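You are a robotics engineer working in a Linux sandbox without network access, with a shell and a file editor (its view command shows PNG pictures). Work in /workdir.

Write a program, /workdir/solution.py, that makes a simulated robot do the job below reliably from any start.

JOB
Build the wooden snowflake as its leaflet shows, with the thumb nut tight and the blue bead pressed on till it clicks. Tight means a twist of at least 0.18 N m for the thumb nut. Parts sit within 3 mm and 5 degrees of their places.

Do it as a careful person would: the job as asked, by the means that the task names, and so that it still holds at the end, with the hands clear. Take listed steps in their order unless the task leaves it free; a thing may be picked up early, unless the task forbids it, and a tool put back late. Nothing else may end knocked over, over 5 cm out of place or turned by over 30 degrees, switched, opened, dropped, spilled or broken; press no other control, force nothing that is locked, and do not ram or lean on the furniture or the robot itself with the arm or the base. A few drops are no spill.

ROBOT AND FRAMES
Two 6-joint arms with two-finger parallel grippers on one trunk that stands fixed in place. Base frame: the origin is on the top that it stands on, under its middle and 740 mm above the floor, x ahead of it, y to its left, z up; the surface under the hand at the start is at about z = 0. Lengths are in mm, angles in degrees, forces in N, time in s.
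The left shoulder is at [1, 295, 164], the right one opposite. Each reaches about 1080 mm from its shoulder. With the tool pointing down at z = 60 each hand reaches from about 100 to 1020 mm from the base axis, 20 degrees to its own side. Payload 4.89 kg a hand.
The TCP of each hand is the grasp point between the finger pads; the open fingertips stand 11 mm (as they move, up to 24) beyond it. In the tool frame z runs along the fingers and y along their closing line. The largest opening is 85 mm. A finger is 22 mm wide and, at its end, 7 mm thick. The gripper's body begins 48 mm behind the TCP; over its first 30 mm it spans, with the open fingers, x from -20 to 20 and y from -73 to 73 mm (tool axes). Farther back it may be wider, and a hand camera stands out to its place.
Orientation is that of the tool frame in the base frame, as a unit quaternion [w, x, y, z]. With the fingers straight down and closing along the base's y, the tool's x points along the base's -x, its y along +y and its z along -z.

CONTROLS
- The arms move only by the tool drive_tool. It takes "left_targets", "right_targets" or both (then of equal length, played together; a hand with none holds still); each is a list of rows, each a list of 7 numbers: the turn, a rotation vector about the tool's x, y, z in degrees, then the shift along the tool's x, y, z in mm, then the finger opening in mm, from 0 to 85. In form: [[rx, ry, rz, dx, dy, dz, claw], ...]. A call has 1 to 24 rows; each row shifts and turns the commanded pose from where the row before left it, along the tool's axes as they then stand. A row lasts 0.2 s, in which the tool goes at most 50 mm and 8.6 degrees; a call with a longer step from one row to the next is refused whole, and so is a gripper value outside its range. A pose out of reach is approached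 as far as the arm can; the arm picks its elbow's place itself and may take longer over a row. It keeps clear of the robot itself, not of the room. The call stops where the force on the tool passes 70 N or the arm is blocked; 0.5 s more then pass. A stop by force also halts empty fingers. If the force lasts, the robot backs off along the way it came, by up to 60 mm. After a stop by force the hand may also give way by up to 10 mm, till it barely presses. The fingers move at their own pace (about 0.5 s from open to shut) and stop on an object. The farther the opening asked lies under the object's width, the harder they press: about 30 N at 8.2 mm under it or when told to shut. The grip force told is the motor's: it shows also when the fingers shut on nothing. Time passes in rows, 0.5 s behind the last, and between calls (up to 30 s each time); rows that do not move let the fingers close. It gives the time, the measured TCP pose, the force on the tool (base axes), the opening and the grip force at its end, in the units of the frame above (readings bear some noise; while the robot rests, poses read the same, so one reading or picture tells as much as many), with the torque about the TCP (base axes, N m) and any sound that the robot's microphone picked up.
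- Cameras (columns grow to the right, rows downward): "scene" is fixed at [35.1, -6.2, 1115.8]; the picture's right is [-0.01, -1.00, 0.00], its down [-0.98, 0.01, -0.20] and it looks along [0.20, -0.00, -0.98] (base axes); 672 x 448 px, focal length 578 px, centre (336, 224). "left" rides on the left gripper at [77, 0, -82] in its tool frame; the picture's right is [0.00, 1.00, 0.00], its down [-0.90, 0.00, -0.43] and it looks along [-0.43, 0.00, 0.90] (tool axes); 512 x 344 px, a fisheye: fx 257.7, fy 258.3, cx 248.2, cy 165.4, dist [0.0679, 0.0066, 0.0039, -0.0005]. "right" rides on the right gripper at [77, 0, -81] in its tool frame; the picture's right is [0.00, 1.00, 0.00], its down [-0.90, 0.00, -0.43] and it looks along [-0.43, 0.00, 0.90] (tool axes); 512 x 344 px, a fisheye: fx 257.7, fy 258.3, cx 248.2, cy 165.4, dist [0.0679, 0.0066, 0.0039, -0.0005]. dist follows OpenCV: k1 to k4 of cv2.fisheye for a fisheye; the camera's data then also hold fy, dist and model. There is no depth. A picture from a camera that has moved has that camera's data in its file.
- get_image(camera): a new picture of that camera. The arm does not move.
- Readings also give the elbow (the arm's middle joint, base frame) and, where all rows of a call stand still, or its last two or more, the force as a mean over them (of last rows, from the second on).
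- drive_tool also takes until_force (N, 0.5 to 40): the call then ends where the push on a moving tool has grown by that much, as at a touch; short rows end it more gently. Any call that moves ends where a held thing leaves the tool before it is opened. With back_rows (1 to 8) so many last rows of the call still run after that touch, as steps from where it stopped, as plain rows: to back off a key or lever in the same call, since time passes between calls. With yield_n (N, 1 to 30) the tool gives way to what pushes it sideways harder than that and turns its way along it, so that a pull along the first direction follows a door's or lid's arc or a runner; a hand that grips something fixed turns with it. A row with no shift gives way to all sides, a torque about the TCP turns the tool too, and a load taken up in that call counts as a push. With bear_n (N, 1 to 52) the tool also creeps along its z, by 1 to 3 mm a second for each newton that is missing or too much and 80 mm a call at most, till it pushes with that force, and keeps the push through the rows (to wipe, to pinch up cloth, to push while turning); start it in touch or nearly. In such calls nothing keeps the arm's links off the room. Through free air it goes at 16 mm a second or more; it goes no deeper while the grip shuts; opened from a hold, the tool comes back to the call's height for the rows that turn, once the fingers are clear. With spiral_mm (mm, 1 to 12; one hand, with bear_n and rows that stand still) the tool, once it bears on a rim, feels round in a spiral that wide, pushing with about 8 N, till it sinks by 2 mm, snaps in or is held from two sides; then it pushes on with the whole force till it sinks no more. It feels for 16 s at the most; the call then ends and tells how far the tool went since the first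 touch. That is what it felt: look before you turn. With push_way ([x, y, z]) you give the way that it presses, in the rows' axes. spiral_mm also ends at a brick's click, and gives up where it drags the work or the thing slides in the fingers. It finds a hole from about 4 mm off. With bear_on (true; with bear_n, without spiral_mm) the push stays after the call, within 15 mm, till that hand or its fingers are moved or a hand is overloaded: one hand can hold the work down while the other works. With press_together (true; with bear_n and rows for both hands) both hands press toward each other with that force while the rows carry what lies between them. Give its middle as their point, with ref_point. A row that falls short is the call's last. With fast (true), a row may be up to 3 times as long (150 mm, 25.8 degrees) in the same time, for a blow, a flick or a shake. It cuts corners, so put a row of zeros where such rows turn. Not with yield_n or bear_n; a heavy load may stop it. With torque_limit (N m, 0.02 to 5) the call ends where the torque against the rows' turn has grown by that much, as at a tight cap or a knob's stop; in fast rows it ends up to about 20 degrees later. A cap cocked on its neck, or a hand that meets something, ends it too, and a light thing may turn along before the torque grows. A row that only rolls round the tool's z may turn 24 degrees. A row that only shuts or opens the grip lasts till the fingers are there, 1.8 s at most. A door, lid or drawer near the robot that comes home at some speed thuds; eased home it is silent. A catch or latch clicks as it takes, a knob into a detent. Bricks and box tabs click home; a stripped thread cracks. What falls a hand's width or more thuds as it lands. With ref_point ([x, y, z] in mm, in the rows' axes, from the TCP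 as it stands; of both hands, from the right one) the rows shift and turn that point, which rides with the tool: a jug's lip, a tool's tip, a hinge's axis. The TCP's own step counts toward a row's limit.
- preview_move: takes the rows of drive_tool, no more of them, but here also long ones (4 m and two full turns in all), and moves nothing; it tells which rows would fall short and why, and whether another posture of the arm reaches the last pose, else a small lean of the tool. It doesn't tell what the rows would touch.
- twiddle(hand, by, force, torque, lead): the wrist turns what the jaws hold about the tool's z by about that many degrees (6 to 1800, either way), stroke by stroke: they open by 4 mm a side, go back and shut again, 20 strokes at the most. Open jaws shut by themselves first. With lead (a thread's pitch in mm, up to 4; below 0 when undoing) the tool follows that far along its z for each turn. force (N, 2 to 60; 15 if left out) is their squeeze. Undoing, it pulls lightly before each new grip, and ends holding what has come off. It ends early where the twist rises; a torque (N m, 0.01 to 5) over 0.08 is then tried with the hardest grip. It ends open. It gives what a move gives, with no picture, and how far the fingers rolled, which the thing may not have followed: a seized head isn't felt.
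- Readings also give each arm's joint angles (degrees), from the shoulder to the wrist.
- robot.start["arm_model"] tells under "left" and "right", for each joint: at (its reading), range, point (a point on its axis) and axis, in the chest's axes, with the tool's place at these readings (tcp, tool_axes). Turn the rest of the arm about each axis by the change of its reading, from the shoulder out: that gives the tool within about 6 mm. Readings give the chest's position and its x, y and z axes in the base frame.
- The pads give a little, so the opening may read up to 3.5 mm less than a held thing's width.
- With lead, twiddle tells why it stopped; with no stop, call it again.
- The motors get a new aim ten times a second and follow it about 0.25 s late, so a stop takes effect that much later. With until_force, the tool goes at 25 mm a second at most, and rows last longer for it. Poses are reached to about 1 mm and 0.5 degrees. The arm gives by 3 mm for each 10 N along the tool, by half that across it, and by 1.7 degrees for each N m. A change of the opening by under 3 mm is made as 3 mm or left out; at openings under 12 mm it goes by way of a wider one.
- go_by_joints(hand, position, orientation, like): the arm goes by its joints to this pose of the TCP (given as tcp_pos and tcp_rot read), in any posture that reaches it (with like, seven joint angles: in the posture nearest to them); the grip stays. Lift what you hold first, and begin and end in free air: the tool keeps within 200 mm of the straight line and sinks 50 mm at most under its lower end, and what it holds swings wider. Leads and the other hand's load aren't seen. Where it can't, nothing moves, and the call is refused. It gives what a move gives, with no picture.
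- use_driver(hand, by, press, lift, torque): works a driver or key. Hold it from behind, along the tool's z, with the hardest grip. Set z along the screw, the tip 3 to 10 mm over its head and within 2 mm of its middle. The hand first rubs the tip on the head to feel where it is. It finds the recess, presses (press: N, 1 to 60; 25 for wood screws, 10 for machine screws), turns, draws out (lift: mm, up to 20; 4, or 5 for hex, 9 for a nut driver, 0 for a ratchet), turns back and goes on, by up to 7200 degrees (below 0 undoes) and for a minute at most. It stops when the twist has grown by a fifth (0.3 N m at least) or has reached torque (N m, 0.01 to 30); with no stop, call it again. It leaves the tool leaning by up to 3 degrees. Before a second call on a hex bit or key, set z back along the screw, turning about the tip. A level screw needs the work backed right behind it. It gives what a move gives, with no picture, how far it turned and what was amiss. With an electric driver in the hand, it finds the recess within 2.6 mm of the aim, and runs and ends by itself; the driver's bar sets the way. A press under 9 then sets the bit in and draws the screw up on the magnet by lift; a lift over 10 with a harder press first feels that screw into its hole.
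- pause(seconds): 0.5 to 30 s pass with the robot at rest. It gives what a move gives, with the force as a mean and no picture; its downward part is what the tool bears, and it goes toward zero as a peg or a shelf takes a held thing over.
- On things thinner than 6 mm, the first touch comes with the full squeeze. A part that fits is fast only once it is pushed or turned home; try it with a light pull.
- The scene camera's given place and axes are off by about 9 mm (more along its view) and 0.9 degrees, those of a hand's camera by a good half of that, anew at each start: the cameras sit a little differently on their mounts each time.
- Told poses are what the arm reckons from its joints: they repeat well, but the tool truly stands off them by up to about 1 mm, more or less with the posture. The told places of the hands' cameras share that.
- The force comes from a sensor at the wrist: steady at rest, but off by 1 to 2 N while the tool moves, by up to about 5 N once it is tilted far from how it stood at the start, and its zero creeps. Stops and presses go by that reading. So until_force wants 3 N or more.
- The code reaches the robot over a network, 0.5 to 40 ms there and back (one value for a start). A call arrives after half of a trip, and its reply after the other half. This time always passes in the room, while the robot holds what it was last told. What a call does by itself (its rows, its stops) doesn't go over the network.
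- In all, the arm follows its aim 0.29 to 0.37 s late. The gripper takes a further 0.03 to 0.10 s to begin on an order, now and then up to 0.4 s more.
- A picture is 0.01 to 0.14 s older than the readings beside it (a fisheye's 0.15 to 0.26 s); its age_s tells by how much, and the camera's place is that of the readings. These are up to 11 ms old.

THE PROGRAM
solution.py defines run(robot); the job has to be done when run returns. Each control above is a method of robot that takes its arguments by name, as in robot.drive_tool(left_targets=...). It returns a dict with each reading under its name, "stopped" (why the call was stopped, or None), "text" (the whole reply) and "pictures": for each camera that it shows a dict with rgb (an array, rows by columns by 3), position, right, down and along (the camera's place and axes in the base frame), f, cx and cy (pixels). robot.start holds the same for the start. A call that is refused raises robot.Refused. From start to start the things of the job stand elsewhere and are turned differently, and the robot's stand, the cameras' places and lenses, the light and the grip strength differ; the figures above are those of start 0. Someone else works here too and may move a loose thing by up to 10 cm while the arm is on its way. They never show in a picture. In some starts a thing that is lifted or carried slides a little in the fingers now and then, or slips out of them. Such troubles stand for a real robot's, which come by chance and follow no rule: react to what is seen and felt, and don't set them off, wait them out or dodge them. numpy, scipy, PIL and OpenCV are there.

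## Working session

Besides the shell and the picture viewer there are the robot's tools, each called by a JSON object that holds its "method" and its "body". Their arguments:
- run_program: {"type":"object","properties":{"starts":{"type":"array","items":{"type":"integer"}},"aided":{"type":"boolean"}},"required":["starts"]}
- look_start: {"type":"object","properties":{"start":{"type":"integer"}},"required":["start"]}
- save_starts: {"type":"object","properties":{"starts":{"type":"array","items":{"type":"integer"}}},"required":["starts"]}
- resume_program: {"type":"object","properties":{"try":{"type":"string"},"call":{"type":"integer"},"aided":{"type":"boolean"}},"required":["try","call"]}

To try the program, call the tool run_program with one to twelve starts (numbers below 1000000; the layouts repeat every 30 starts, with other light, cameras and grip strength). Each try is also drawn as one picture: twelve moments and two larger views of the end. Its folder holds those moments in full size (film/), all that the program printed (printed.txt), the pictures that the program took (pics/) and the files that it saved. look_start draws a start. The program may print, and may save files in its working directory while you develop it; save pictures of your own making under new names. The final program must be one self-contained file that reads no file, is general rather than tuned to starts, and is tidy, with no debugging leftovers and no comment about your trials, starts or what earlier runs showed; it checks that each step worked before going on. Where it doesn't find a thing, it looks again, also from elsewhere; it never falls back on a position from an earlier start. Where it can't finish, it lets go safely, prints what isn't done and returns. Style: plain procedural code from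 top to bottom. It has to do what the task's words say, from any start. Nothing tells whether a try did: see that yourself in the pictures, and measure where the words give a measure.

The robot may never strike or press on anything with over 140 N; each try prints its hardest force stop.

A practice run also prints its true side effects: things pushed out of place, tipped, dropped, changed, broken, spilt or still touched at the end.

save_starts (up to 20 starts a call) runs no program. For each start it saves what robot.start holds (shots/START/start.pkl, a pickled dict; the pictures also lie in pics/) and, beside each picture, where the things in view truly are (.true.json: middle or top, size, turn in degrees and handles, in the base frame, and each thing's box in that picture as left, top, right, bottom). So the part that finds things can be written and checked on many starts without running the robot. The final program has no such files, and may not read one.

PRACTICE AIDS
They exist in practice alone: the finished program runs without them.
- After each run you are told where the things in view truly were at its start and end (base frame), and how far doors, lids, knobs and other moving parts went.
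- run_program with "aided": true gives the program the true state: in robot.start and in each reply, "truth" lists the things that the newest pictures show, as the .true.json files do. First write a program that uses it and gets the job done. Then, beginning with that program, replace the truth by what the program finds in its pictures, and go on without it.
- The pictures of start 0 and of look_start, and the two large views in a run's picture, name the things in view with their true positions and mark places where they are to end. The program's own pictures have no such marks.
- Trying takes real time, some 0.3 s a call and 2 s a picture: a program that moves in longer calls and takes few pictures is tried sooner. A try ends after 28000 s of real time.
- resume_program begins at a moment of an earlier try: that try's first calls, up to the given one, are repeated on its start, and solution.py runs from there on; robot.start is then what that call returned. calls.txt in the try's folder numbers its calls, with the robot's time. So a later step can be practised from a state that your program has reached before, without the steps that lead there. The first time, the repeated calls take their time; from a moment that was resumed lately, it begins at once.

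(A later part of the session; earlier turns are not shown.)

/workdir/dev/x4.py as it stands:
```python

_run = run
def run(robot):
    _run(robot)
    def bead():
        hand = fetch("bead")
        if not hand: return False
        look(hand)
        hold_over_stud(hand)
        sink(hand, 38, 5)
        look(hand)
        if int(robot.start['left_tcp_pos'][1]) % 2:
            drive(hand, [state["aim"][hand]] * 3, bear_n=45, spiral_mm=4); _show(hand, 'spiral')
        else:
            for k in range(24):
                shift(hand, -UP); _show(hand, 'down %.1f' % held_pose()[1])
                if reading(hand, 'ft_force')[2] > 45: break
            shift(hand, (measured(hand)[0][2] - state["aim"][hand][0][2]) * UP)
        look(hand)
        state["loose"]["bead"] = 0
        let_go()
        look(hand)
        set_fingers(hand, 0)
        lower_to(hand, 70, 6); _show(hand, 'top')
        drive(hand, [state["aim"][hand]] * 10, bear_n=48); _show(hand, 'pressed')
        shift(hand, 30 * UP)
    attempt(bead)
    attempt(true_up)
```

```bash
cd /workdir && wc -l src/*.py dev/x4.py dev/dbg.py && cat src/p1*.py src/p2*.py
```

```text
  176 src/p1.py
  230 src/p2.py
  167 src/p3.py
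  365 src/p4.py
  116 src/p5.py
  324 src/p6.py
  212 src/p7.py
   35 src/p8.py
   28 dev/x4.py
   78 dev/dbg.py
 1731 total
"""Builds the wooden snowflake: long arms, short arms, cover, thumb nut, bead.

Lengths are in mm and angles in degrees. A thing on the table is a dict with
its "kind" and its "pose" (x, y, yaw); an arm's yaw points from tenon to head.
A hand's pose is a pair of the TCP's position and the tool's axes (columns).
"""
import itertools

import cv2
import numpy as np
from scipy import ndimage
from scipy.optimize import least_squares
from scipy.sparse.csgraph import dijkstra
from scipy.spatial.transform import Rotation


# ---------------------------------------------------------------- geometry

UP = np.array([0.0, 0.0, 1.0])


def unit(v):
    return v / np.linalg.norm(v, axis=-1, keepdims=True)


def wrap(angle, period=360.0):
    return (angle + period / 2) % period - period / 2


def heading(angle):
    a = np.radians(angle)
    return np.stack([np.cos(a), np.sin(a), 0 * a], -1)


def bearing(v):
    return np.degrees(np.arctan2(v[..., 1], v[..., 0]))


def turn(vector):
    """Rotation matrix of a rotation vector."""
    flat = np.radians(vector).reshape(-1, 3)
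    return Rotation.from_rotvec(flat).as_matrix().reshape(*np.shape(vector), 3)


def turn_between(a, b):
    """The rotation vector, in a's own axes, that takes the axes a to b."""
    return np.degrees(Rotation.from_matrix(np.swapaxes(a, -1, -2) @ b).as_rotvec())


def point(xy, z=0.0):
    return np.asarray(xy, float)[..., :2] @ np.eye(2, 3) + z * UP


def apart(a, b):
    return np.linalg.norm(point(a) - point(b), axis=-1)


def laid(points, pose):
    """Points of a part's own plane, with the part at this pose."""
    return np.asarray(points)[..., :2] @ turn(pose[2] * UP)[:2, :2].T + pose[:2]


def circle(radius, corners):
    return radius * heading(np.arange(corners) * 360 / corners)[:, :2]


def arm_outline(flank, head_at, head_radius):
    head = [head_at, 0] + head_radius * heading(np.arange(-120, 121, 30))[:, :2]
    flank = np.array(flank)
    return np.vstack([flank * [1, -1], head, flank[::-1]])


def hub_outline():
    sectors = []
    for k in range(16):
        depth, inner, mouth = (43.58, 5.47, 4.11) if k % 2 else (34.57, 6.28, 4.13)
        corners = [(62.03, -mouth), (depth, -inner), (depth, inner), (62.03, mouth), (62.04, 12.34)]
        sectors.append(laid(corners, (0, 0, 22.5 * k)))
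    return np.vstack(sectors)


# ---------------------------------------------------------------- the kit

OUTLINE = {
    "hub": hub_outline(),
    "long": arm_outline([(-58.67, 5.79), (-30.82, 3.61), (-30.82, 7.49), (-17.84, 15.44), (-5.8, 17.73),
                         (6.13, 15.99), (20, 10.53), (33.96, 5.9)], 46.15, 12.52),
    "short": arm_outline([(-37.34, 4.97), (-18.27, 3.59), (-18.27, 5.28), (-7.55, 7.43), (0.52, 7.83),
                          (10.75, 6.41), (18.93, 4.88)], 27.52, 9.83),
    "cover": circle(54.9, 36),
    "nut": circle(13.8, 24),
    "bead": circle(9, 16),
    "hole": circle(3.3, 16)[::-1],
}
DISCS = {    # each part as discs along its axis: place and radius
    "hub": [(0, 63.3)],
    "long": [(-53, 7), (-43, 5.5), (-32, 7), (-19, 15), (-6, 18), (8, 16), (22, 10), (33, 7), (46, 12.6)],
    "short": [(-32, 6), (-22, 5.5), (-12, 7), (0, 8), (12, 6.5), (27.5, 10)],
    "cover": [(0, 55)],
    "nut": [(0, 14)],
    "bead": [(0, 9)],
}
BEAD_SKIN = np.vstack([np.c_[circle(radius, 24), np.full(24, z)]
                       for radius, z in [(8.8, 0), *(9 * heading(np.arange(0, 90, 12))[:, :2] + [0, 9])]])
FACE = {"hub": 12, "long": 12, "short": 12, "cover": 4, "nut": 12, "bead": 9, "flake": 12}    # outline's height
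COUNT = {"hub": 1, "long": 8, "short": 8, "cover": 1, "nut": 1, "bead": 1}
SYMMETRY = {"hub": 45, "long": 360, "short": 360, "cover": 0, "nut": 0, "bead": 0, "hole": 0, "flake": 45}
SEAT = {"long": 93.7, "short": 81.4}    # from the stud to the middle of a fitted arm
PLAY = 0.8    # an arm goes in this far out of its seat, to clear the pocket's end
FLAKE_RADIUS, STUD_TOP, BOSS_TOP = 153, 50.0, 28.0


def pocket_kind(pocket):
    return "short" if pocket % 2 else "long"


def pocket_pose(hub, pocket, out=0.0):
    """Where the arm of this pocket lies, or would lie if drawn out by so much."""
    yaw = hub[..., 2] + 22.5 * pocket
    return point(hub) + (SEAT[pocket_kind(pocket)] + out) * heading(yaw) + yaw[..., None] * UP


def contour(corners, step=1.5, trim=1.0):
    """Points along an outline, clear of its corners, and the outward normals there."""
    points, normals = [], []
    for a, b in zip(corners, np.roll(corners, -1, 0)):
        length = np.linalg.norm(b - a)
        count = int((length - 2 * trim) / step) + 1
        shares = np.linspace(trim, length - trim, count) / length if count > 1 else [0.5]
        points += [[*(a + s * (b - a)), 0] for s in shares]
        normals += [[(b - a)[1] / length, (a - b)[0] / length, 0]] * len(shares)
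    return np.array(points), np.array(normals)


def outside_hub(kind):
    """Which points of an arm's contour stand clear of the hub once the arm is fitted."""
    return CONTOUR[kind][0][:, 0] > 65 - SEAT[kind]


def flake_contour():
    """The contour of all sixteen arms in the hub's frame, and the pocket that each point belongs to."""
    points, normals, pockets = [], [], []
    for pocket in range(16):
        kind, spin = pocket_kind(pocket), turn(22.5 * pocket * UP)
        along, outward = (a[outside_hub(kind)][::2] for a in CONTOUR[kind])
        points += list((along + [SEAT[kind] + PLAY, 0, 0]) @ spin.T)
        normals += list(outward @ spin.T)
        pockets += [pocket] * len(along)
    return (np.array(points), np.array(normals)), np.array(pockets)


CONTOUR = {kind: contour(corners) for kind, corners in OUTLINE.items()}
CONTOUR["flake"], POCKET_OF = flake_contour()


def discs(kind, pose):
    """The part's footprint at one pose or at many: x, y and radius of each disc."""
    pose = np.asarray(pose, float)[..., None, :]
    along, radius = np.array(DISCS[kind], float).T
    middles = pose[..., :2] + along[:, None] * heading(pose[..., 2])[..., :2]
    return np.concatenate([middles, 0 * middles[..., :1] + radius[:, None]], -1)


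def gap(a, b):
    """The least free distance between two sets of discs or balls, or between many such sets."""
    p, q = a[..., :-1], b[..., :-1]
    squares = (p * p).sum(-1)[..., :, None] + (q * q).sum(-1)[..., None, :] - 2 * p @ np.swapaxes(q, -1, -2)
    between = np.sqrt(np.abs(squares)) - a[..., :, None, -1] - b[..., None, :, -1]
    return between.min((-1, -2), initial=1e3)


def fingertip(width):
    """How far the fingertips stand beyond the TCP at this opening."""
    return np.sqrt(57.5 ** 2 - (width / 2 - 5.5) ** 2) - 33


# ---------------------------------------------------------------- pictures

def colour_measures(rgb):
    """How green and how blue each pixel is, whatever its brightness."""
    log = np.log(cv2.GaussianBlur(rgb.astype(np.float32), (0, 0), 1.0) + 6)
    return log[..., 1] - (log[..., 0] + log[..., 2]) / 2, log[..., 2] - log[..., 0]


def mat_colour(rgb):
    """The mat's two colour measures as this camera renders them."""
    green, blue = colour_measures(rgb)
    mat = (green > 0.09) & (rgb[..., 1] > 50)
    return np.median(green[mat]), np.median(blue[mat])


def aim(view, mount):
    """Corrects the camera's told place by a shift and a turn on its mount."""
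    position, axes = view["told"]
    view["position"] = position + axes @ mount[:3]
    view["axes"] = axes @ turn(mount[3:6])


def project(view, points):
    local = (points - view["position"]) @ view["axes"]
    radius = np.hypot(local[..., 0], local[..., 1]) + 1e-9
    angle = np.minimum(np.arctan2(radius, local[..., 2]), 1.5)
    bent = angle * np.polyval([*view["dist"][::-1], 1], angle ** 2)
    return view["centre"] + view["focal"] * local[..., :2] * (bent / radius)[..., None]


def make_view(picture, pose, width, mount, colour):
    """A hand camera's picture with its geometry and the layers that the searches use."""
    left, _, right = np.linalg.svd(np.array([picture["right"], picture["down"], picture["along"]]).T)
    view = {"told": (np.array(picture["position"], float), left @ right), "dist": np.array(picture["dist"]),
            "centre": np.array([picture["cx"], picture["cy"]]), "focal": np.array([picture["f"], picture["fy"]]),
            "pose": pose}
    aim(view, mount)

    rgb = np.asarray(picture["rgb"], np.float32)
    clear = np.zeros(rgb.shape[:2], np.uint8)
    clear[3:-26, 3:-3] = 1
    tip = fingertip(width)
    for side, (x, y, z) in itertools.product((-1, 1), ((12, 10, (tip - 38, tip + 1)), (16, 32, (-70, tip - 27)))):
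        box = np.array(list(itertools.product((-x, x), (side * (width / 2 - 0.5), side * (width / 2 + y)), z)))
        corners = project(view, pose[0] + box @ pose[1].T)
        cv2.fillConvexPoly(clear, cv2.convexHull(corners.round().astype(np.int32)), 0)

    green, blue = colour_measures(rgb)
    green, blue = green - colour[0], blue - colour[1]
    mat = (green > -0.075) & (blue > -0.17) & (blue < 0.12) & (rgb[..., 1] > 25)
    light = (rgb[..., 0] + rgb[..., 2]) / 2
    weight = cv2.erode(mat.astype(np.float32), np.ones((5, 5))) + 1e-9
    level = [cv2.GaussianBlur(layer, (0, 0), 12) + 0.01 * layer.mean() for layer in (light * weight, weight)]
    view["clear"] = clear.astype(np.float32)
    view["mat"] = mat.astype(np.float32)
    view["wood"] = np.clip((light * level[1] / level[0] - 1.05) / 0.3, 0, 1).astype(np.float32) * ~mat
    view["blue"] = np.clip(np.minimum((blue - green) / 0.3, (blue - 0.04) / 0.14), 0, 1).astype(np.float32)
    pale = np.maximum(1.3 * rgb[..., 2] - 0.3 * rgb[..., 0], 0)    # low for the parts' brown sides, as for the mat
    view["light"] = cv2.GaussianBlur(np.log(pale + 30), (0, 0), 0.5)
    view["other"] = -green
    return view


def sample(view, layer, pixels):
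    """A layer's values at these pixels, zero outside the picture."""
    flat = pixels.reshape(-1, 2)
    return ndimage.map_coordinates(view[layer], flat.T[::-1], order=1).reshape(pixels.shape[:-1])


def grid(xs, ys, z):
    return np.stack(np.broadcast_arrays(xs[:, None], ys[None, :], float(z)), -1)


# ---------------------------------------------------------------- finding and measuring parts

def stencil(outlines, yaw, cell, rim=5.0):
    """Weights that give a layer's mean inside these outlines less its mean just around them."""
    half = int((max(np.linalg.norm(o, axis=1).max() for o in outlines) + rim) / cell) + 2
    size, fine = 2 * half + 1, 3
    inside = np.zeros((size * fine, size * fine), np.uint8)
    for outline in outlines:
        corners = (laid(outline, (0, 0, yaw))[:, ::-1] / cell + half + 0.5) * fine - 0.5
        cv2.fillPoly(inside, [(corners * 16).round().astype(np.int32)], 1, shift=4)
    gap = cv2.distanceTransform(1 - inside, cv2.DIST_L2, 3) * cell / fine
    parts = [cv2.resize(m.astype(np.float32), (size, size), interpolation=cv2.INTER_AREA)
             for m in (inside, (gap > 0.5) & (gap < rim))]
    return parts[0] / parts[0].sum() - parts[1] / parts[1].sum()


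def match(view, kind, low, high, cell, outlines=None):
    """Poses between the corners low and high where the picture looks like this part, best first."""
    xs, ys = np.arange(low[0], high[0], cell), np.arange(low[1], high[1], cell)
    pixels = project(view, grid(xs, ys, FACE[kind]))
    clear = sample(view, "clear", pixels)
    if kind == "nut":
        layer = 1 - sample(view, "mat", pixels)
    elif kind == "bead":
        layer = sample(view, "blue", pixels)
    else:
        layer = cv2.morphologyEx(sample(view, "wood", pixels), cv2.MORPH_CLOSE, np.ones((2, 2)), anchor=(0, 0))
        layer = np.roll(layer, (1, 1), (0, 1))
    layer = (layer - 0.5) * clear
    best, yaws = np.full(layer.shape, -1.0), np.zeros(layer.shape)
    for yaw in np.arange(0, 360 if outlines else SYMMETRY[kind] or 1, 3 if outlines else 5):
        score = cv2.filter2D(layer, -1, stencil(outlines or [OUTLINE[kind]], yaw, cell), borderType=cv2.BORDER_CONSTANT)
        yaws[score > best] = yaw
        best = np.maximum(best, score)
    peaks = (best == ndimage.maximum_filter(best, int(20 / cell))) & (best > (0.3 if kind == "bead" else 0.45))
    found = [(best[i, j], np.array([xs[i], ys[j], yaws[i, j]])) for i, j in zip(*np.nonzero(peaks))]
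    return sorted(found, key=lambda f: -f[0])


def posed(points, pose):
    """Points of a part's face at a full pose: x, y, yaw, height, pitch, roll."""
    axes = turn(pose[2] * UP) @ turn([pose[5], pose[4], 0])
    return points @ axes.T + [pose[0], pose[1], pose[3]]


def find_edges(view, layer, points, normals, pose, reach):
    """Where the layer drops near each contour point: the pixel, the way across and whether it is usable."""
    at = project(view, posed(points, pose))
    along = project(view, posed(points + 0.2 * np.cross(UP, normals), pose)) - at
    across = unit(np.stack([-along[:, 1], along[:, 0]], -1))
    steps = np.arange(-reach - 1.5, reach + 1.51, 0.25)
    line = at[:, None] + steps[:, None] * across[:, None]
    values = sample(view, layer, line)
    drop = values[:, :-4] - values[:, 4:]
    rows = np.arange(len(points))
    peak = np.argmax(drop[:, 4:-4], 1) + 4
    around = peak[:, None] + np.arange(-4, 5)
    weight = np.clip(drop[rows[:, None], around] - drop[rows, peak][:, None] / 2, 1e-9, None)
    offset = (weight * steps[2:-2][around]).sum(1) / weight.sum(1)
    visible = sample(view, "clear", line[:, [4, -5]]).min(1) > 0.99
    sharp = (drop[rows, peak] > (0.045 if layer == "light" else 0.02)) & (np.abs(offset) < reach - 0.1)
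    return at + offset[:, None] * across, across, visible, visible & sharp


def fit_outline(view, kind, pose, height=None, slack=1e-3, keep=None, reaches=(5, 3, 2, 1.5)):
    """Fits a part's outline to the picture's edges.

    Returns the full pose, the share of the contour that is in view and the share of that which fits.
    slack is how far height, pitch and roll may stray; keep picks contour points.
    """
    layer = "other" if kind == "nut" else "light"
    points, normals = CONTOUR[kind]
    if keep is not None:
        points, normals = points[keep], normals[keep]
    first = np.array([*pose[:3], FACE[kind] if height is None else height, 0, 0, 0.25], float)
    spread = np.array([20, 20, 20 if SYMMETRY[kind] else 1e-3, slack, slack, slack / 2, 0.5])
    full = first.copy()
    for reach in reaches:
        edges, across, visible, usable = find_edges(view, layer, points, normals, full, reach)

        def misfit(q):
            return ((edges - project(view, posed(points, q))) * across).sum(1) - q[6]

        for _ in range(4):
            error = misfit(full)
            slope = np.array([error - misfit(full + step) for step in 0.01 * np.eye(7)]).T / 0.01
            weight = usable / (1 + (error / (0.2 * reach)) ** 2) / 0.6 ** 2
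            full += np.linalg.solve((slope.T * weight) @ slope + np.diag(spread ** -2.0),
                                    (slope.T * weight) @ error + (first - full) / spread ** 2)
    fitting = usable & (np.abs(misfit(full)) < 0.7)
    return full[:6], visible.mean(), fitting.sum() / max(visible.sum(), 1)


def fit_bead(view, pose, base=0.0):
    """Fits the bead's silhouette to the blue patch there; returns what fit_outline returns."""
    full = np.array([pose[0], pose[1], 0, base, 0, 0], float)
    middle = project(view, point(pose, base + 9))
    around = middle + np.vstack([circle(radius, 8) for radius in (1, 3, 5)])
    labels, count = ndimage.label(view["blue"] > max(0.3, sample(view, "blue", around).max() / 2))
    pixels = np.argwhere(labels)[:, ::-1]
    if not count:
        return full, 0.0, 0.0
    column, row = pixels[np.argmin(np.linalg.norm(pixels - middle, axis=1))]
    patch = np.argwhere(labels == labels[row, column])[:, ::-1]
    ways = heading(np.arange(0, 360, 15))[:, :2].T

    def misfit(q):
        return (project(view, BEAD_SKIN + point(q, base)) @ ways).max(0) - (patch @ ways).max(0) - 0.3

    result = least_squares(misfit, full[:2], bounds=(full[:2] - 8, full[:2] + 8))
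    full[:2] = result.x
    visible = sample(view, "clear", project(view, BEAD_SKIN + point(full, base))).mean()
    return full, visible, np.mean(np.abs(result.fun) < 1.3)


def looks_right(view, kind, pose):
    """Tells the nut by its hole and the bead by its colour from other round things."""
    def ring(layer, radius):
        return np.median(sample(view, layer, project(view, point(circle(radius, 12) + pose[:2], FACE[kind]))))

    if kind == "nut":
        return ring("light", 1.2) < ring("light", 8.5) - 0.12
    return kind != "bead" or ring("blue", 4.5) > 0.65


def lies_on_mat(view, kind, pose):
    hull = cv2.convexHull(OUTLINE[kind].astype(np.float32))[:, 0]
    points, normals = contour(hull, 5)
    pixels = project(view, posed(points + 14 * normals, [*pose, 0, 0, 0]))
    return sample(view, "mat", pixels).sum() > 0.5 * sample(view, "clear", pixels).sum()


def detect(view, kinds, taken):
    """The parts that lie flat and well in view, apart from the discs in taken."""
    place = view["position"]
    extent = min(1.7 * place[2], 520)
    cells = grid(place[0] + np.arange(-extent, extent, 10), place[1] + np.arange(-extent, extent, 10), 0)
    near = np.linalg.norm(cells[..., :2] - place[:2], axis=-1) < extent
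    cells = cells[near & (sample(view, "mat", project(view, cells)) > 0.5)]
    things = []
    for kind in kinds if len(cells) else ():
        for _, pose in match(view, kind, cells.min(0) - 10, cells.max(0) + 10, 2.0):
            if gap(discs(kind, pose), taken) < -5 or not lies_on_mat(view, kind, pose):
                continue
            distance = np.linalg.norm(point(pose) - place)
            if kind == "bead":
                full, visible, fitting = fit_bead(view, pose)
            else:
                reach = np.clip(900 / distance, 2.2, 5)
                _, visible, fitting = fit_outline(view, kind, pose, slack=3, reaches=(reach, reach, 2.5, 2, 1.5))
                full = fit_outline(view, kind, pose, reaches=(reach, reach, 2.5, 2))[0]
            if visible > 0.85 and fitting > 0.75 and looks_right(view, kind, full):
                things.append({"kind": kind, "pose": full[:3], "distance": distance, "fitting": fitting})
                taken = np.vstack([taken, discs(kind, full[:3])])
    return things
```

```bash
cd /workdir && cat src/p3*.py src/p4*.py
```

```text
# ---------------------------------------------------------------- the room

HANDS = ("left", "right")
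CELL = 10.0
MAP_X, MAP_Y = np.arange(-60, 1000, CELL), np.arange(-1300, 1100, CELL)
MAP = grid(MAP_X, MAP_Y, 0)
LEAFLET_DEPTH, LEAFLET_HEIGHT, LEAFLET_LEAN = 230, 280, 30
MAST = np.array([[0, 0, z, 55] for z in range(0, 171, 34)]
                + [[-0.216 * (z - 170), 0, z, 45] for z in range(200, 900, 40)], float)

state = {}


class Setback(Exception):
    """A step went wrong and may be tried again."""


def other(hand):
    return "right" if hand == "left" else "left"


def update_room():
    """Places the walls where the mat was seen to end, and a leaning leaflet wherever it ends early."""
    mat = ndimage.binary_opening(state["mat"], np.ones((6, 2)))
    depth = np.where(mat, MAP_X[:, None], MAP_X[0]).max(0)
    back = ndimage.median_filter(depth, 5).max()
    labels, _ = ndimage.label(~ndimage.binary_opening(depth > back - 80, np.ones(3)))
    leaflets = []
    for columns, in ndimage.find_objects(labels):
        fronts = depth[columns][depth[columns] > back - LEAFLET_DEPTH]
        if columns.stop - columns.start > 13:
            front = min(np.percentile(fronts, 40), back - 180) if len(fronts) > 8 else back - LEAFLET_DEPTH
            leaflets.append((front + CELL / 2, MAP_Y[columns][0] - CELL / 2, MAP_Y[columns][-1] + CELL / 2))
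    state["room"] = {"back": back + CELL / 2, "right": MAP_Y[mat.any(0)][0] - CELL / 2, "leaflets": leaflets}


def room_gap(balls):
    """How far each ball (x, y, z, radius) keeps from the walls and the leaflets."""
    x, y, z, radius = np.moveaxis(balls, -1, 0)
    room, slope = state["room"], heading(-LEAFLET_LEAN)
    free = np.minimum(room["back"] - x, y - room["right"])
    for front, low, high in room["leaflets"]:
        ahead = np.maximum((front - x) * slope[0] - z * slope[1], z - LEAFLET_HEIGHT)
        beside = np.maximum(low - y, y - high)
        outside = np.hypot(np.maximum(ahead, 0), np.maximum(beside, 0))
        free = np.minimum(free, outside + np.minimum(np.maximum(ahead, beside), 0))
    return free - radius


# ---------------------------------------------------------------- the arms of the robot

SIDE = {"left": -1.0, "right": 1.0}
JOINT_LOW, JOINT_HIGH = np.array([-165, -90, 12, -60, 15, -171]), np.array([165, 108, 160, 268, 165, 171])
NOTHING = np.zeros((0, 4))


def shoulder(hand):
    return np.array([60, -420 * SIDE[hand], 164.0])


def tool_down(yaw, lean=0.0, way=0.0):
    """Tool axes with the camera on the side opposite yaw, and the wrist leaning towards way."""
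    yaw, lean, way = np.broadcast_arrays(yaw, lean, way)
    return turn(lean[..., None] * heading(way + 90.0)) @ turn(yaw[..., None] * UP) * [-1, 1, -1]


def wrist_frame(hand, position, along):
    """The wrist's middle, the arm's heading and its plane's normal, and the last but one joint's axis."""
    wrist = position - 242 * along
    out = wrist - shoulder(hand)
    offset = np.arcsin(np.minimum(134 / np.hypot(out[..., 0], out[..., 1]), 1))
    forward = heading(bearing(out) - SIDE[hand] * np.degrees(offset))
    normal = SIDE[hand] * np.cross(UP, forward)
    return wrist, forward, normal, unit(-SIDE[hand] * np.cross(normal, along))


def wrist_roll(hand, position, axes):
    zero = -wrist_frame(hand, position, axes[..., 2])[3]
    sine = (np.cross(zero, axes[..., 0]) * axes[..., 2]).sum(-1)
    return SIDE[hand] * np.degrees(np.arctan2(sine, (zero * axes[..., 0]).sum(-1)))


def string(start, end, count, radius):
    """Balls strung from start to end."""
    start, end = np.broadcast_arrays(start, end)
    middles = start[..., None, :] + np.linspace(0, 1, count)[:, None] * (end - start)[..., None, :]
    return np.concatenate([middles, 0 * middles[..., :1] + radius], -1)


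def pedestal(hand):
    return np.vstack([string(shoulder(hand) - 164 * UP, shoulder(hand) - 100 * UP, 3, 75),
                      string(shoulder(hand) - 60 * UP, shoulder(hand) + 20 * UP, 3, 60)])


def on_tool(position, axes, balls):
    middles = position[..., None, :] + balls[:, :3] @ np.swapaxes(axes, -1, -2)
    return np.concatenate([middles, 0 * middles[..., :1] + balls[:, 3:]], -1)


def arm_shape(hand, position, axes, width):
    """The arm at these poses as balls (upper arm, forearm, wrist, fingers) and its margin to the joints' ends."""
    along = axes[..., 2]
    wrist, forward, normal, axis = wrist_frame(hand, position, along)
    base, bend = shoulder(hand), wrist - 100 * axis
    out, up = ((bend - base) * forward).sum(-1), bend[..., 2] - base[2]
    elbow = np.arccos(np.clip((out ** 2 + up ** 2 - 425 ** 2 - 392 ** 2) / (2 * 425 * 392), -1, 1))
    lift = np.arctan2(out, up) - np.arctan2(392 * np.sin(elbow), 425 + 392 * np.cos(elbow))
    pitch = (np.arctan2((axis * forward).sum(-1), axis[..., 2]) + np.pi / 2) % (2 * np.pi)
    joints = np.stack([SIDE[hand] * bearing(forward), np.degrees(lift), np.degrees(elbow),
                       np.degrees(lift + elbow + np.pi - pitch), np.degrees(np.arccos((normal * along).sum(-1))),
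                       wrist_roll(hand, position, axes)], -1)
    margin = np.minimum(joints - JOINT_LOW, JOINT_HIGH - joints).min(-1)
    margin = np.minimum(4 * margin, np.linalg.norm((wrist - base)[..., :2], axis=-1) - 170)

    top = base + 425 * (np.sin(lift)[..., None] * forward + np.cos(lift)[..., None] * UP)
    upper = np.concatenate([string(base + 70 * normal, base + 150 * normal, 2, 62),
                            string(base + 138 * normal, top + 138 * normal, 8, 53)[..., 1:, :]], -2)
    fore = np.concatenate([string(top + 30 * normal, top + 147 * normal, 3, 56),
                           string(top + 7 * normal, bend - 127 * normal, 9, 41)[..., 1:-1, :]], -2)
    gripper = np.array([(0, 0, -215, 42), (0, 0, -175, 42), (0, 0, -135, 42), (0, 0, -95, 42), (78, 0, -92, 27),
                        (45, 0, -105, 22), (0, -48, -58, 24), (0, 0, -58, 24), (0, 48, -58, 24)], float)
    distal = np.concatenate([string(bend - 140 * normal, bend, 4, 42), string(bend + 50 * axis, wrist, 2, 42),
                             on_tool(position, axes, gripper)], -2)
    fingers = np.array([(0, side * (width / 2 + y), fingertip(width) - z, radius) for side in (-1, 1)
                        for y, z, radius in ((1, 8, 11), (5, 28, 13), (14, 50, 17))])
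    return upper, fore, distal, on_tool(position, axes, fingers), margin


def clearance(hand, position, axes, width=85.0, neighbour=None, load=NOTHING):
    """What room is left at these poses; below zero the arm does not reach or comes too near something.

    neighbour is the other hand's pose, its parking pose if left out; load is balls in the tool's frame.
    """
    upper, fore, distal, fingers, margin = arm_shape(hand, position, axes, width)
    fingers = np.concatenate([fingers, on_tool(position, axes, load)], -2)
    links = np.concatenate([upper, fore, distal], -2)
    whole = np.concatenate([links, fingers], -2)
    beside = arm_shape(other(hand), *(neighbour or state["parking"][other(hand)]), 85.0)[:4]
    return np.minimum.reduce([
        margin, gap(distal, upper) - 38, gap(fingers, upper) - 25,
        gap(distal, pedestal(hand)) - 42, gap(fingers, pedestal(hand)) - 15,
        gap(whole, np.vstack([*beside, pedestal(other(hand))])) - 25, gap(whole, MAST) - 20,
        room_gap(links).min(-1) - 14, room_gap(fingers).min(-1) - 3, (links[..., 2] - links[..., 3]).min(-1) - 22])


def in_sight(place, cells, hand, pose):
    """Which of these places a camera sees past the robot's own parts, with this hand at this pose."""
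    upper, fore = arm_shape(hand, *pose, 85.0)[:2]
    beside = arm_shape(other(hand), *state["aim"][other(hand)], 85.0)[:3]
    balls = np.vstack([upper, fore, *beside, MAST, pedestal("left"), pedestal("right")])
    middles = balls[:, :3] - place
    along = unit(cells - place) @ middles.T
    return ~((along > 0) & ((middles ** 2).sum(1) - along ** 2 < (balls[:, 3] + 15) ** 2)).any(-1)


def choose_parking():
    """For each hand a high pose that leaves the middle of the table to the other."""
    for hand in HANDS:
        angle, radius = (a.ravel() for a in np.meshgrid(np.arange(-60, 61, 10.0), np.arange(340, 501, 40.0)))
        positions = point(shoulder(hand), 420) + radius[:, None] * heading(-SIDE[hand] * angle)
        axes = tool_down(-SIDE[hand] * angle)
        upper, fore, distal, _, margin = arm_shape(hand, positions, axes, 85.0)
        free = np.minimum(margin, room_gap(np.concatenate([upper, fore, distal], -2)).min(-1) - 20)
        best = np.argmax(5 * np.minimum(free, 15) - np.abs(angle - 30) - np.abs(radius - 420) / 10)
        state["parking"][hand] = positions[best], axes[best]


# ---------------------------------------------------------------- moving

CARRY = 30.0    # how far above the table a part is carried


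def reading(hand, name):
    return np.array(state["reply"][f"{hand}_{name}"], float)


def measured(hand):
    return reading(hand, "tcp_pos"), Rotation.from_quat(np.roll(reading(hand, "tcp_rot"), -1)).as_matrix()


def opening(hand):
    return min(float(reading(hand, "gripper_width")), 85.0)


def pause(seconds=0.5):
    state["reply"] = state["robot"].pause(seconds=seconds)


def drive(hand, poses, width=None, **options):
    """Takes the hand through these poses, a row for each, and tells whether it got to the last."""
    if width is not None:
        state["width"][hand] = float(np.clip(width, 0, 85))
    rows, last = [], state["aim"][hand]
    for pose in poses:
        rows.append([*turn_between(last[1], pose[1]), *((pose[0] - last[0]) @ last[1]), state["width"][hand]])
        last = pose
    for first in range(0, len(rows), 24):
        targets = {f"{hand}_targets": np.array(rows[first:first + 24]).tolist()}
        reply = state["reply"] = state["robot"].drive_tool(**targets, **options)
        if reply["stopped"] or "out of reach" in reply["text"]:
            state["aim"][hand] = measured(hand)
            return False
    state["aim"][hand] = measured(hand) if "bear_n" in options else last
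    return True


def glide(hand, pose, width=None, step=40.0, **options):
    """A straight move."""
    position, axes = state["aim"][hand]
    offset, rotation = pose[0] - position, turn_between(axes, pose[1])
    count = int(max(np.linalg.norm(offset) / step, np.linalg.norm(rotation) / 8)) + 1
    shares = np.arange(1, count + 1) / count
    return drive(hand, [(position + s * offset, axes @ turn(s * rotation)) for s in shares], width, **options)


def shift(hand, offset, width=None, **options):
    position, axes = state["aim"][hand]
    return glide(hand, (position + offset, axes), width, **options)


def set_fingers(hand, width):
    return shift(hand, 0 * UP, width)


def lower_to(hand, height, force):
    """Goes straight down to this height; tells whether it got there without being resisted."""
    return shift(hand, (height - measured(hand)[0][2]) * UP, step=3.0, until_force=force)


def settle(hand, pose, width=None, tolerance=0.8):
    """A straight move, trimmed by the hand's readings."""
    arrived = glide(hand, pose, width)
    for _ in range(3):
        if not arrived:
            raise Setback("the hand was stopped short")
        position, axes = measured(hand)
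        offset, rotation = pose[0] - position, turn_between(axes, pose[1])
        if np.abs(offset).max() < tolerance and np.abs(rotation).max() < 0.6:
            return
        arrived = glide(hand, (state["aim"][hand][0] + offset, state["aim"][hand][1] @ turn(rotation)))


def as_config(hand, pose):
    """A pose as position, lean and wrist roll, scaled alike; straight lines in these never wind the wrist up."""
    position, axes = pose
    swing = np.cross(axes[:, 2], UP)
    swing *= np.degrees(np.arccos(np.clip(-axes[2, 2], -1, 1))) / (np.linalg.norm(swing) + 1e-12)
    yaw = bearing(-turn(-swing) @ axes[:, 0])
    roll = wrist_roll(hand, position, axes)
    roll += wrap(SIDE[hand] * (bearing(wrist_frame(hand, position, -UP)[1]) - yaw) - roll)
    return np.array([*position, *(4 * turn(-yaw * UP) @ swing)[:2], 2 * roll])


def as_poses(hand, configs):
    positions = configs[..., :3]
    yaw = bearing(wrist_frame(hand, positions, -UP)[1]) - SIDE[hand] * configs[..., 5] / 2
    return positions, turn(yaw[..., None] * UP) @ turn(point(configs[..., 3:5]) / 4) * [-1, 1, -1]


def load_balls(hand):
    """What the hand holds, as balls in the tool's frame."""
    held = state["held"]
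    if not held or held["hand"] != hand:
        return NOTHING
    flat = discs(held["kind"], (0, 0, 0))
    if len(flat) == 1 and flat[0, 2] > 20:
        flat = np.c_[circle(flat[0, 2] - 12, 10), np.full(10, 14)]
    return np.c_[(point(flat, 6) - held["position"]) @ held["axes"], flat[:, 2]]


def travel_room(hand, configs, width):
    """The clearance on a way through the air, which also keeps above the parts and away from the stud."""
    positions, axes = as_poses(hand, configs)
    load = load_balls(hand)
    fingers = arm_shape(hand, positions, axes, width)[3]
    low = np.concatenate([fingers, on_tool(positions, axes, load)], -2)
    studs = np.array([[*hub["pose"][:2], 42, 16] for hub in things("hub")]).reshape(-1, 4)
    return np.minimum.reduce([clearance(hand, positions, axes, width, state["aim"][other(hand)], load),
                              low[..., 2].min(-1) - CARRY - 1, gap(low, studs)])


def plan(hand, goal, width):
    """The corners of a free way to the goal. It may begin and end in a tight spot, but not linger there."""
    ends = np.array([as_config(hand, state["aim"][hand]), as_config(hand, goal)])
    tight = np.minimum(travel_room(hand, ends, width), 0) - 2

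    def free(a, b):
        line = np.linspace(a, b, int(np.linalg.norm(b - a) / 14) + 2)
        least = tight + 0.15 * np.linalg.norm(line[:, None] - ends, axis=-1)
        return np.all(travel_room(hand, line, width) >= np.minimum(least.min(1), -2))

    if free(*ends):
        return ends
    rng = state["random"]
    for spread in (90, 220):
        vias = ends[0] + np.clip(rng.uniform(-0.2, 1.2, (260, 1)), 0, 1) * (ends[1] - ends[0])
        scale = spread * rng.uniform(0.2, 1.5, (260, 1))
        vias += scale * rng.normal(size=vias.shape) * [1, 1, 0, 0.2, 0.2, 0.4]
        vias[:, 2] += rng.exponential(scale[:, 0]) * (rng.random(260) < 0.6)
        nodes = np.vstack([ends, vias[travel_room(hand, vias, width) > 3][:130]])
        cost = np.linalg.norm(nodes[:, None] - nodes, axis=-1) + 20
        cost += np.abs(nodes[:, None, 2] - nodes[:, 2]) * (4 if state["held"] else 0)
        checked = set()
        while len(checked) < 900:
            before = dijkstra(cost, indices=1, return_predecessors=True)[1]
            way = [0]
            while way[-1] > 1 or len(way) == 1:
                way.append(before[way[-1]])
            if way[-1] < 0:
                break
            for a, b in zip(way, way[1:]):
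                if (a, b) not in checked:
                    checked |= {(a, b), (b, a)}
                    if not free(nodes[a], nodes[b]):
                        cost[a, b] = cost[b, a] = 0
                        break
            else:
                return nodes[way]
    raise Setback(f"no free way for the {hand} hand")


def follow(hand, goal, width):
    widest = opening(hand) if width is None else max(opening(hand), width)
    corners, poses = plan(hand, goal, widest), []
    for a, b in zip(corners, corners[1:]):
        axes = as_poses(hand, np.linspace(a, b, 61))[1]
        turning = 60 * np.linalg.norm(turn_between(axes[:-1], axes[1:]), axis=1).max()
        count = int(max(np.linalg.norm((b - a)[:3]) / 45, turning / 8)) + 1
        poses += zip(*as_poses(hand, np.linspace(a, b, count + 1)[1:]))
    if not drive(hand, poses, width):
        raise Setback(f"the {hand} hand was stopped on its way")
    position, axes = measured(hand)
    if np.abs(position - goal[0]).max() > 1.2 or np.abs(turn_between(axes, goal[1])).max() > 0.7:
        state["aim"][hand] = position, axes


def park(hand):
    if np.linalg.norm(state["aim"][hand][0] - state["parking"][hand][0]) > 15:
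        follow(hand, state["parking"][hand], None)


def travel(hand, goal, width=None):
    """Takes the hand through the air to the goal, with the other hand parked."""
    park(other(hand))
    follow(hand, goal, width)


def effort(hand, positions, axes):
    """A rough cost of getting the hand to these poses."""
    position, now = state["aim"][hand]
    rolling = np.abs(wrist_roll(hand, positions, axes) - wrist_roll(hand, position, now))
    swapping = np.linalg.norm(state["aim"][other(hand)][0] - state["parking"][other(hand)][0]) > 15
    return np.maximum(np.linalg.norm(positions - position, axis=-1) / 4, 1.2 * rolling) + 200 * swapping


# ---------------------------------------------------------------- keeping track of the parts

def things(*kinds):
    return [thing for thing in state["things"] if thing["kind"] in kinds]


def hub_pose():
    return things("hub")[0]["pose"]


def footprint(thing):
    arms = state["filled"] if thing["kind"] == "hub" else ()
    return np.vstack([discs(thing["kind"], thing["pose"])]
                     + [discs(pocket_kind(k), pocket_pose(thing["pose"], k)) for k in arms])


def footprints(but=None):
    return np.vstack([np.zeros((0, 3))] + [footprint(thing) for thing in state["things"] if thing is not but])


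def forget(thing, reach=150):
    """Strikes a part from the list; its surroundings are then worth a look. What is built is only marked."""
    if thing["kind"] == "hub" and state["filled"]:
        state["astray"] = True
        return
    state["things"] = [t for t in state["things"] if t is not thing]
    state["wanted"][apart(MAP, thing["pose"]) < reach] = 6.0


def look(hand):
    pause()
    picture = state["robot"].get_image(camera=hand)["pictures"][hand]
    view = make_view(picture, measured(hand), opening(hand), state["mount"][hand], state["colour"][hand])
    return {**view, "hand": hand}


def observe(view):
    """Brings the map and the list of loose parts up to date; returns the parts seen."""
    pixels, distance = project(view, MAP), np.linalg.norm(MAP - view["position"], axis=-1)
    clear = sample(view, "clear", pixels) > 0.99
    mat = clear & (sample(view, "mat", pixels) > 0.9)
    state["mat"] |= mat & (distance < 800)
    update_room()

    for thing in state["things"]:
        along = point(discs(thing["kind"], thing["pose"]), FACE[thing["kind"]])
        spots = project(view, along[:, None] + point(circle(4, 4)))
        bare = sample(view, "mat", spots) * sample(view, "clear", spots)
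        if bare.mean() > 0.7 and np.linalg.norm(along[0] - view["position"]) < 1.3 * thing["distance"] + 150:
            forget(thing)

    built = things("hub") if state["filled"] else []
    kinds = [kind for kind in COUNT if state["loose"][kind]]
    seen = detect(view, kinds, np.vstack([np.zeros((0, 3))] + [footprint(hub) for hub in built]))
    for new in seen:
        state["remote"] = np.minimum(state["remote"], apart(MAP, new["pose"]))
        rivals = [t for t in state["things"] if gap(footprint(t), footprint(new)) < -3
                  or (t["kind"] == new["kind"] and apart(t["pose"], new["pose"]) < 25)]
        if not any(t["kind"] == new["kind"] and t["distance"] < 0.7 * new["distance"]
                   and apart(t["pose"], new["pose"]) < 5 for t in rivals):
            state["things"] = [t for t in state["things"] if not any(t is r for r in rivals)] + [new]

    close = clear & (distance < min(2 * view["position"][2], 520))
    close[close] = in_sight(view["position"], MAP[close], view["hand"], view["pose"])
    state["wanted"][close & ndimage.binary_erosion(clear, iterations=7)] *= 0.2
    state["wanted"][close & ndimage.binary_erosion(mat)] = 0
    return seen


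def viewing_pose(hand, target, axes, distance, aside=0.0):
    """The pose with these axes from which the camera has the target well in view."""
    sight = unit(np.array([-0.32, aside, 1.0]))
    return target - axes @ state["camera"][hand][0] - np.asarray(distance)[..., None] * (axes @ sight), axes


def next_viewpoint():
    """The hand and pose that show the most of what is still worth a look."""
    cells, wanted = MAP[::2, ::2].reshape(-1, 3), state["wanted"][::2, ::2].ravel().copy()
    spots = np.c_[cells[:, :2], np.zeros(len(cells))]
    fixed = np.vstack([MAST[:1], pedestal("left")[:1], pedestal("right")[:1]])[:, [0, 1, 3]]
    wanted *= gap(spots[:, None], np.vstack([footprints(), fixed])) > 8
    wanted *= np.where(room_gap(np.c_[cells, np.zeros(len(cells))]) > 0, 1, 0.15)
    wanted *= (cells[:, 0] < state["room"]["back"] + 20) & (cells[:, 1] > state["room"]["right"] - 20)
    islands = ndimage.binary_closing(state["mat"], iterations=3) & ~state["mat"]
    wanted = (wanted + 1e-4) * (np.exp(-(state["remote"] / 230) ** 2) * (1 + 30 * islands))[::2, ::2].ravel()
    rng, options = state["random"], []
    cells = cells[rng.choice(len(cells), 400, p=wanted / wanted.sum())]
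    for hand in HANDS:
        axes = tool_down(rng.uniform(0, 360, 400), rng.uniform(0, 30, 400), rng.uniform(0, 360, 400))
        positions, _ = viewing_pose(hand, cells, axes, rng.uniform(220, 400, 400))
        handy = (positions > [150, -np.inf, 120]).all(1) & (SIDE[hand] * positions[:, 1] < 120)
        good = np.flatnonzero(handy & (clearance(hand, positions, axes) > 20))[:120]
        for i, cost in zip(good, effort(hand, positions[good], axes[good])):
            place = positions[i] + axes[i] @ state["camera"][hand][0]
            local = (cells - place) @ axes[i] @ state["camera"][hand][1]
            shown = (np.abs(local[:, 0]) < 1.05 * local[:, 2]) & (np.abs(local[:, 1] / local[:, 2] + 0.2) < 0.36)
            shown &= np.linalg.norm(local, axis=1) < min(1.8 * place[2], 480)
            shown &= in_sight(place, cells, hand, (positions[i], axes[i]))
            options.append((shown.sum() / (350 + cost), hand, (positions[i], axes[i])))
    if not options:
        raise Setback("no place to look from")
    return max(options, key=lambda option: option[0])[1:]


def search(*kinds):
    """Looks around till every loose part of these kinds is on the list."""
    for _ in range(16):
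        missing = [kind for kind in kinds if len(things(kind)) < state["loose"][kind]]
        if not missing:
            return
        hand, pose = next_viewpoint()
        travel(hand, pose, 85)
        state["views"] = state["views"][-11:] + [look(hand)]
        observe(state["views"][-1])
    state["wanted"] += 0.5
    raise Setback("not found: " + ", ".join(missing))


def view_of(hand, target, distance, roll=None, aside=0.0):
    """A picture of the target from as upright a pose as can be had, near this roll of the wrist if given."""
    yaw, lean, way = (a.ravel() for a in np.meshgrid(np.arange(0, 360, 15.0), (0, 15, 30), np.arange(0, 360, 45.0)))
    positions, axes = viewing_pose(hand, target, tool_down(yaw, lean, way), distance, aside)
    cost = effort(hand, positions, axes) if roll is None else 3 * np.abs(wrist_roll(hand, positions, axes) - roll)
    good = np.flatnonzero(clearance(hand, positions, axes) > 8)
    park(other(hand))
    for i in good[np.argsort((cost + 10 * lean + state["random"].uniform(0, 60 * state["tries"], len(cost)))[good])]:
        place = positions[i] + axes[i] @ state["camera"][hand][0]
        if in_sight(place, target + point(circle(50, 6)), hand, (positions[i], axes[i])).all():
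            travel(hand, (positions[i], axes[i]), 85)
            return look(hand)
    raise Setback(f"the {hand} hand cannot look there")


def calibrate(hand):
    """Finds how the hand's camera truly sits, from views of the hub from all sides."""
    search("hub")
    rolls = np.linspace(-140, 140, 5) * (-1 if wrist_roll(hand, *state["aim"][hand]) > 0 else 1)
    points, normals = CONTOUR["hub"]
    sightings = []
    for roll, distance, aside in zip(rolls, (240, 170, 240, 170, 190), (0.3, -0.3, -0.3, 0.3, 0)):
        view = view_of(hand, point(hub_pose(), 12), distance, roll, aside)
        hubs = detect(view, ["hub"], np.zeros((0, 3)))
        if hubs:
            things("hub")[0]["pose"] = hubs[0]["pose"]
            state["views"].append(view)
            full = fit_outline(view, "hub", hubs[0]["pose"], slack=8, reaches=(6, 5, 3, 2, 1.5))[0]
            sightings.append((view, *find_edges(view, "light", points, normals, full, 1.5), full[2]))
    if len(sightings) < 4:
        forget(things("hub")[0])
        raise Setback("the hub was not where it had been")

    def misfit(q):
        errors = [q[:6] / [8, 8, 8, 1, 1, 1], q[10:] / 0.02]
        for (view, edges, across, _, usable, yaw), stray in zip(sightings, q[10:].reshape(-1, 3)):
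            aim(view, q[:6])
            hub = posed(points, [q[6], q[7], yaw + wrap(q[8] - yaw, 45), FACE["hub"], 0, 0]) + stray
            errors.append((((edges - project(view, hub)) * across).sum(1) - q[9])[usable])
        return np.concatenate(errors)

    first = np.r_[state["mount"][hand], hub_pose(), 0.25, np.zeros(3 * len(sightings))]
    result = least_squares(misfit, least_squares(misfit, first).x, loss="soft_l1", f_scale=0.3)
    if np.percentile(np.abs(result.fun), 85) > 0.6:
        raise Setback("the views of the hub do not agree")
    state["mount"][hand] = result.x[:6]
    things("hub")[0]["pose"] = result.x[6:9]


def survey():
    """Reads the pictures so far anew, with the cameras calibrated."""
    state["mat"][:], state["wanted"][:], state["things"] = False, 1, []
    state["remote"] = apart(MAP, measured("left")[0] / 2 + measured("right")[0] / 2)
    for view in state["first views"] + state["views"]:
        aim(view, state["mount"][view["hand"]])
        observe(view)
    choose_parking()
```

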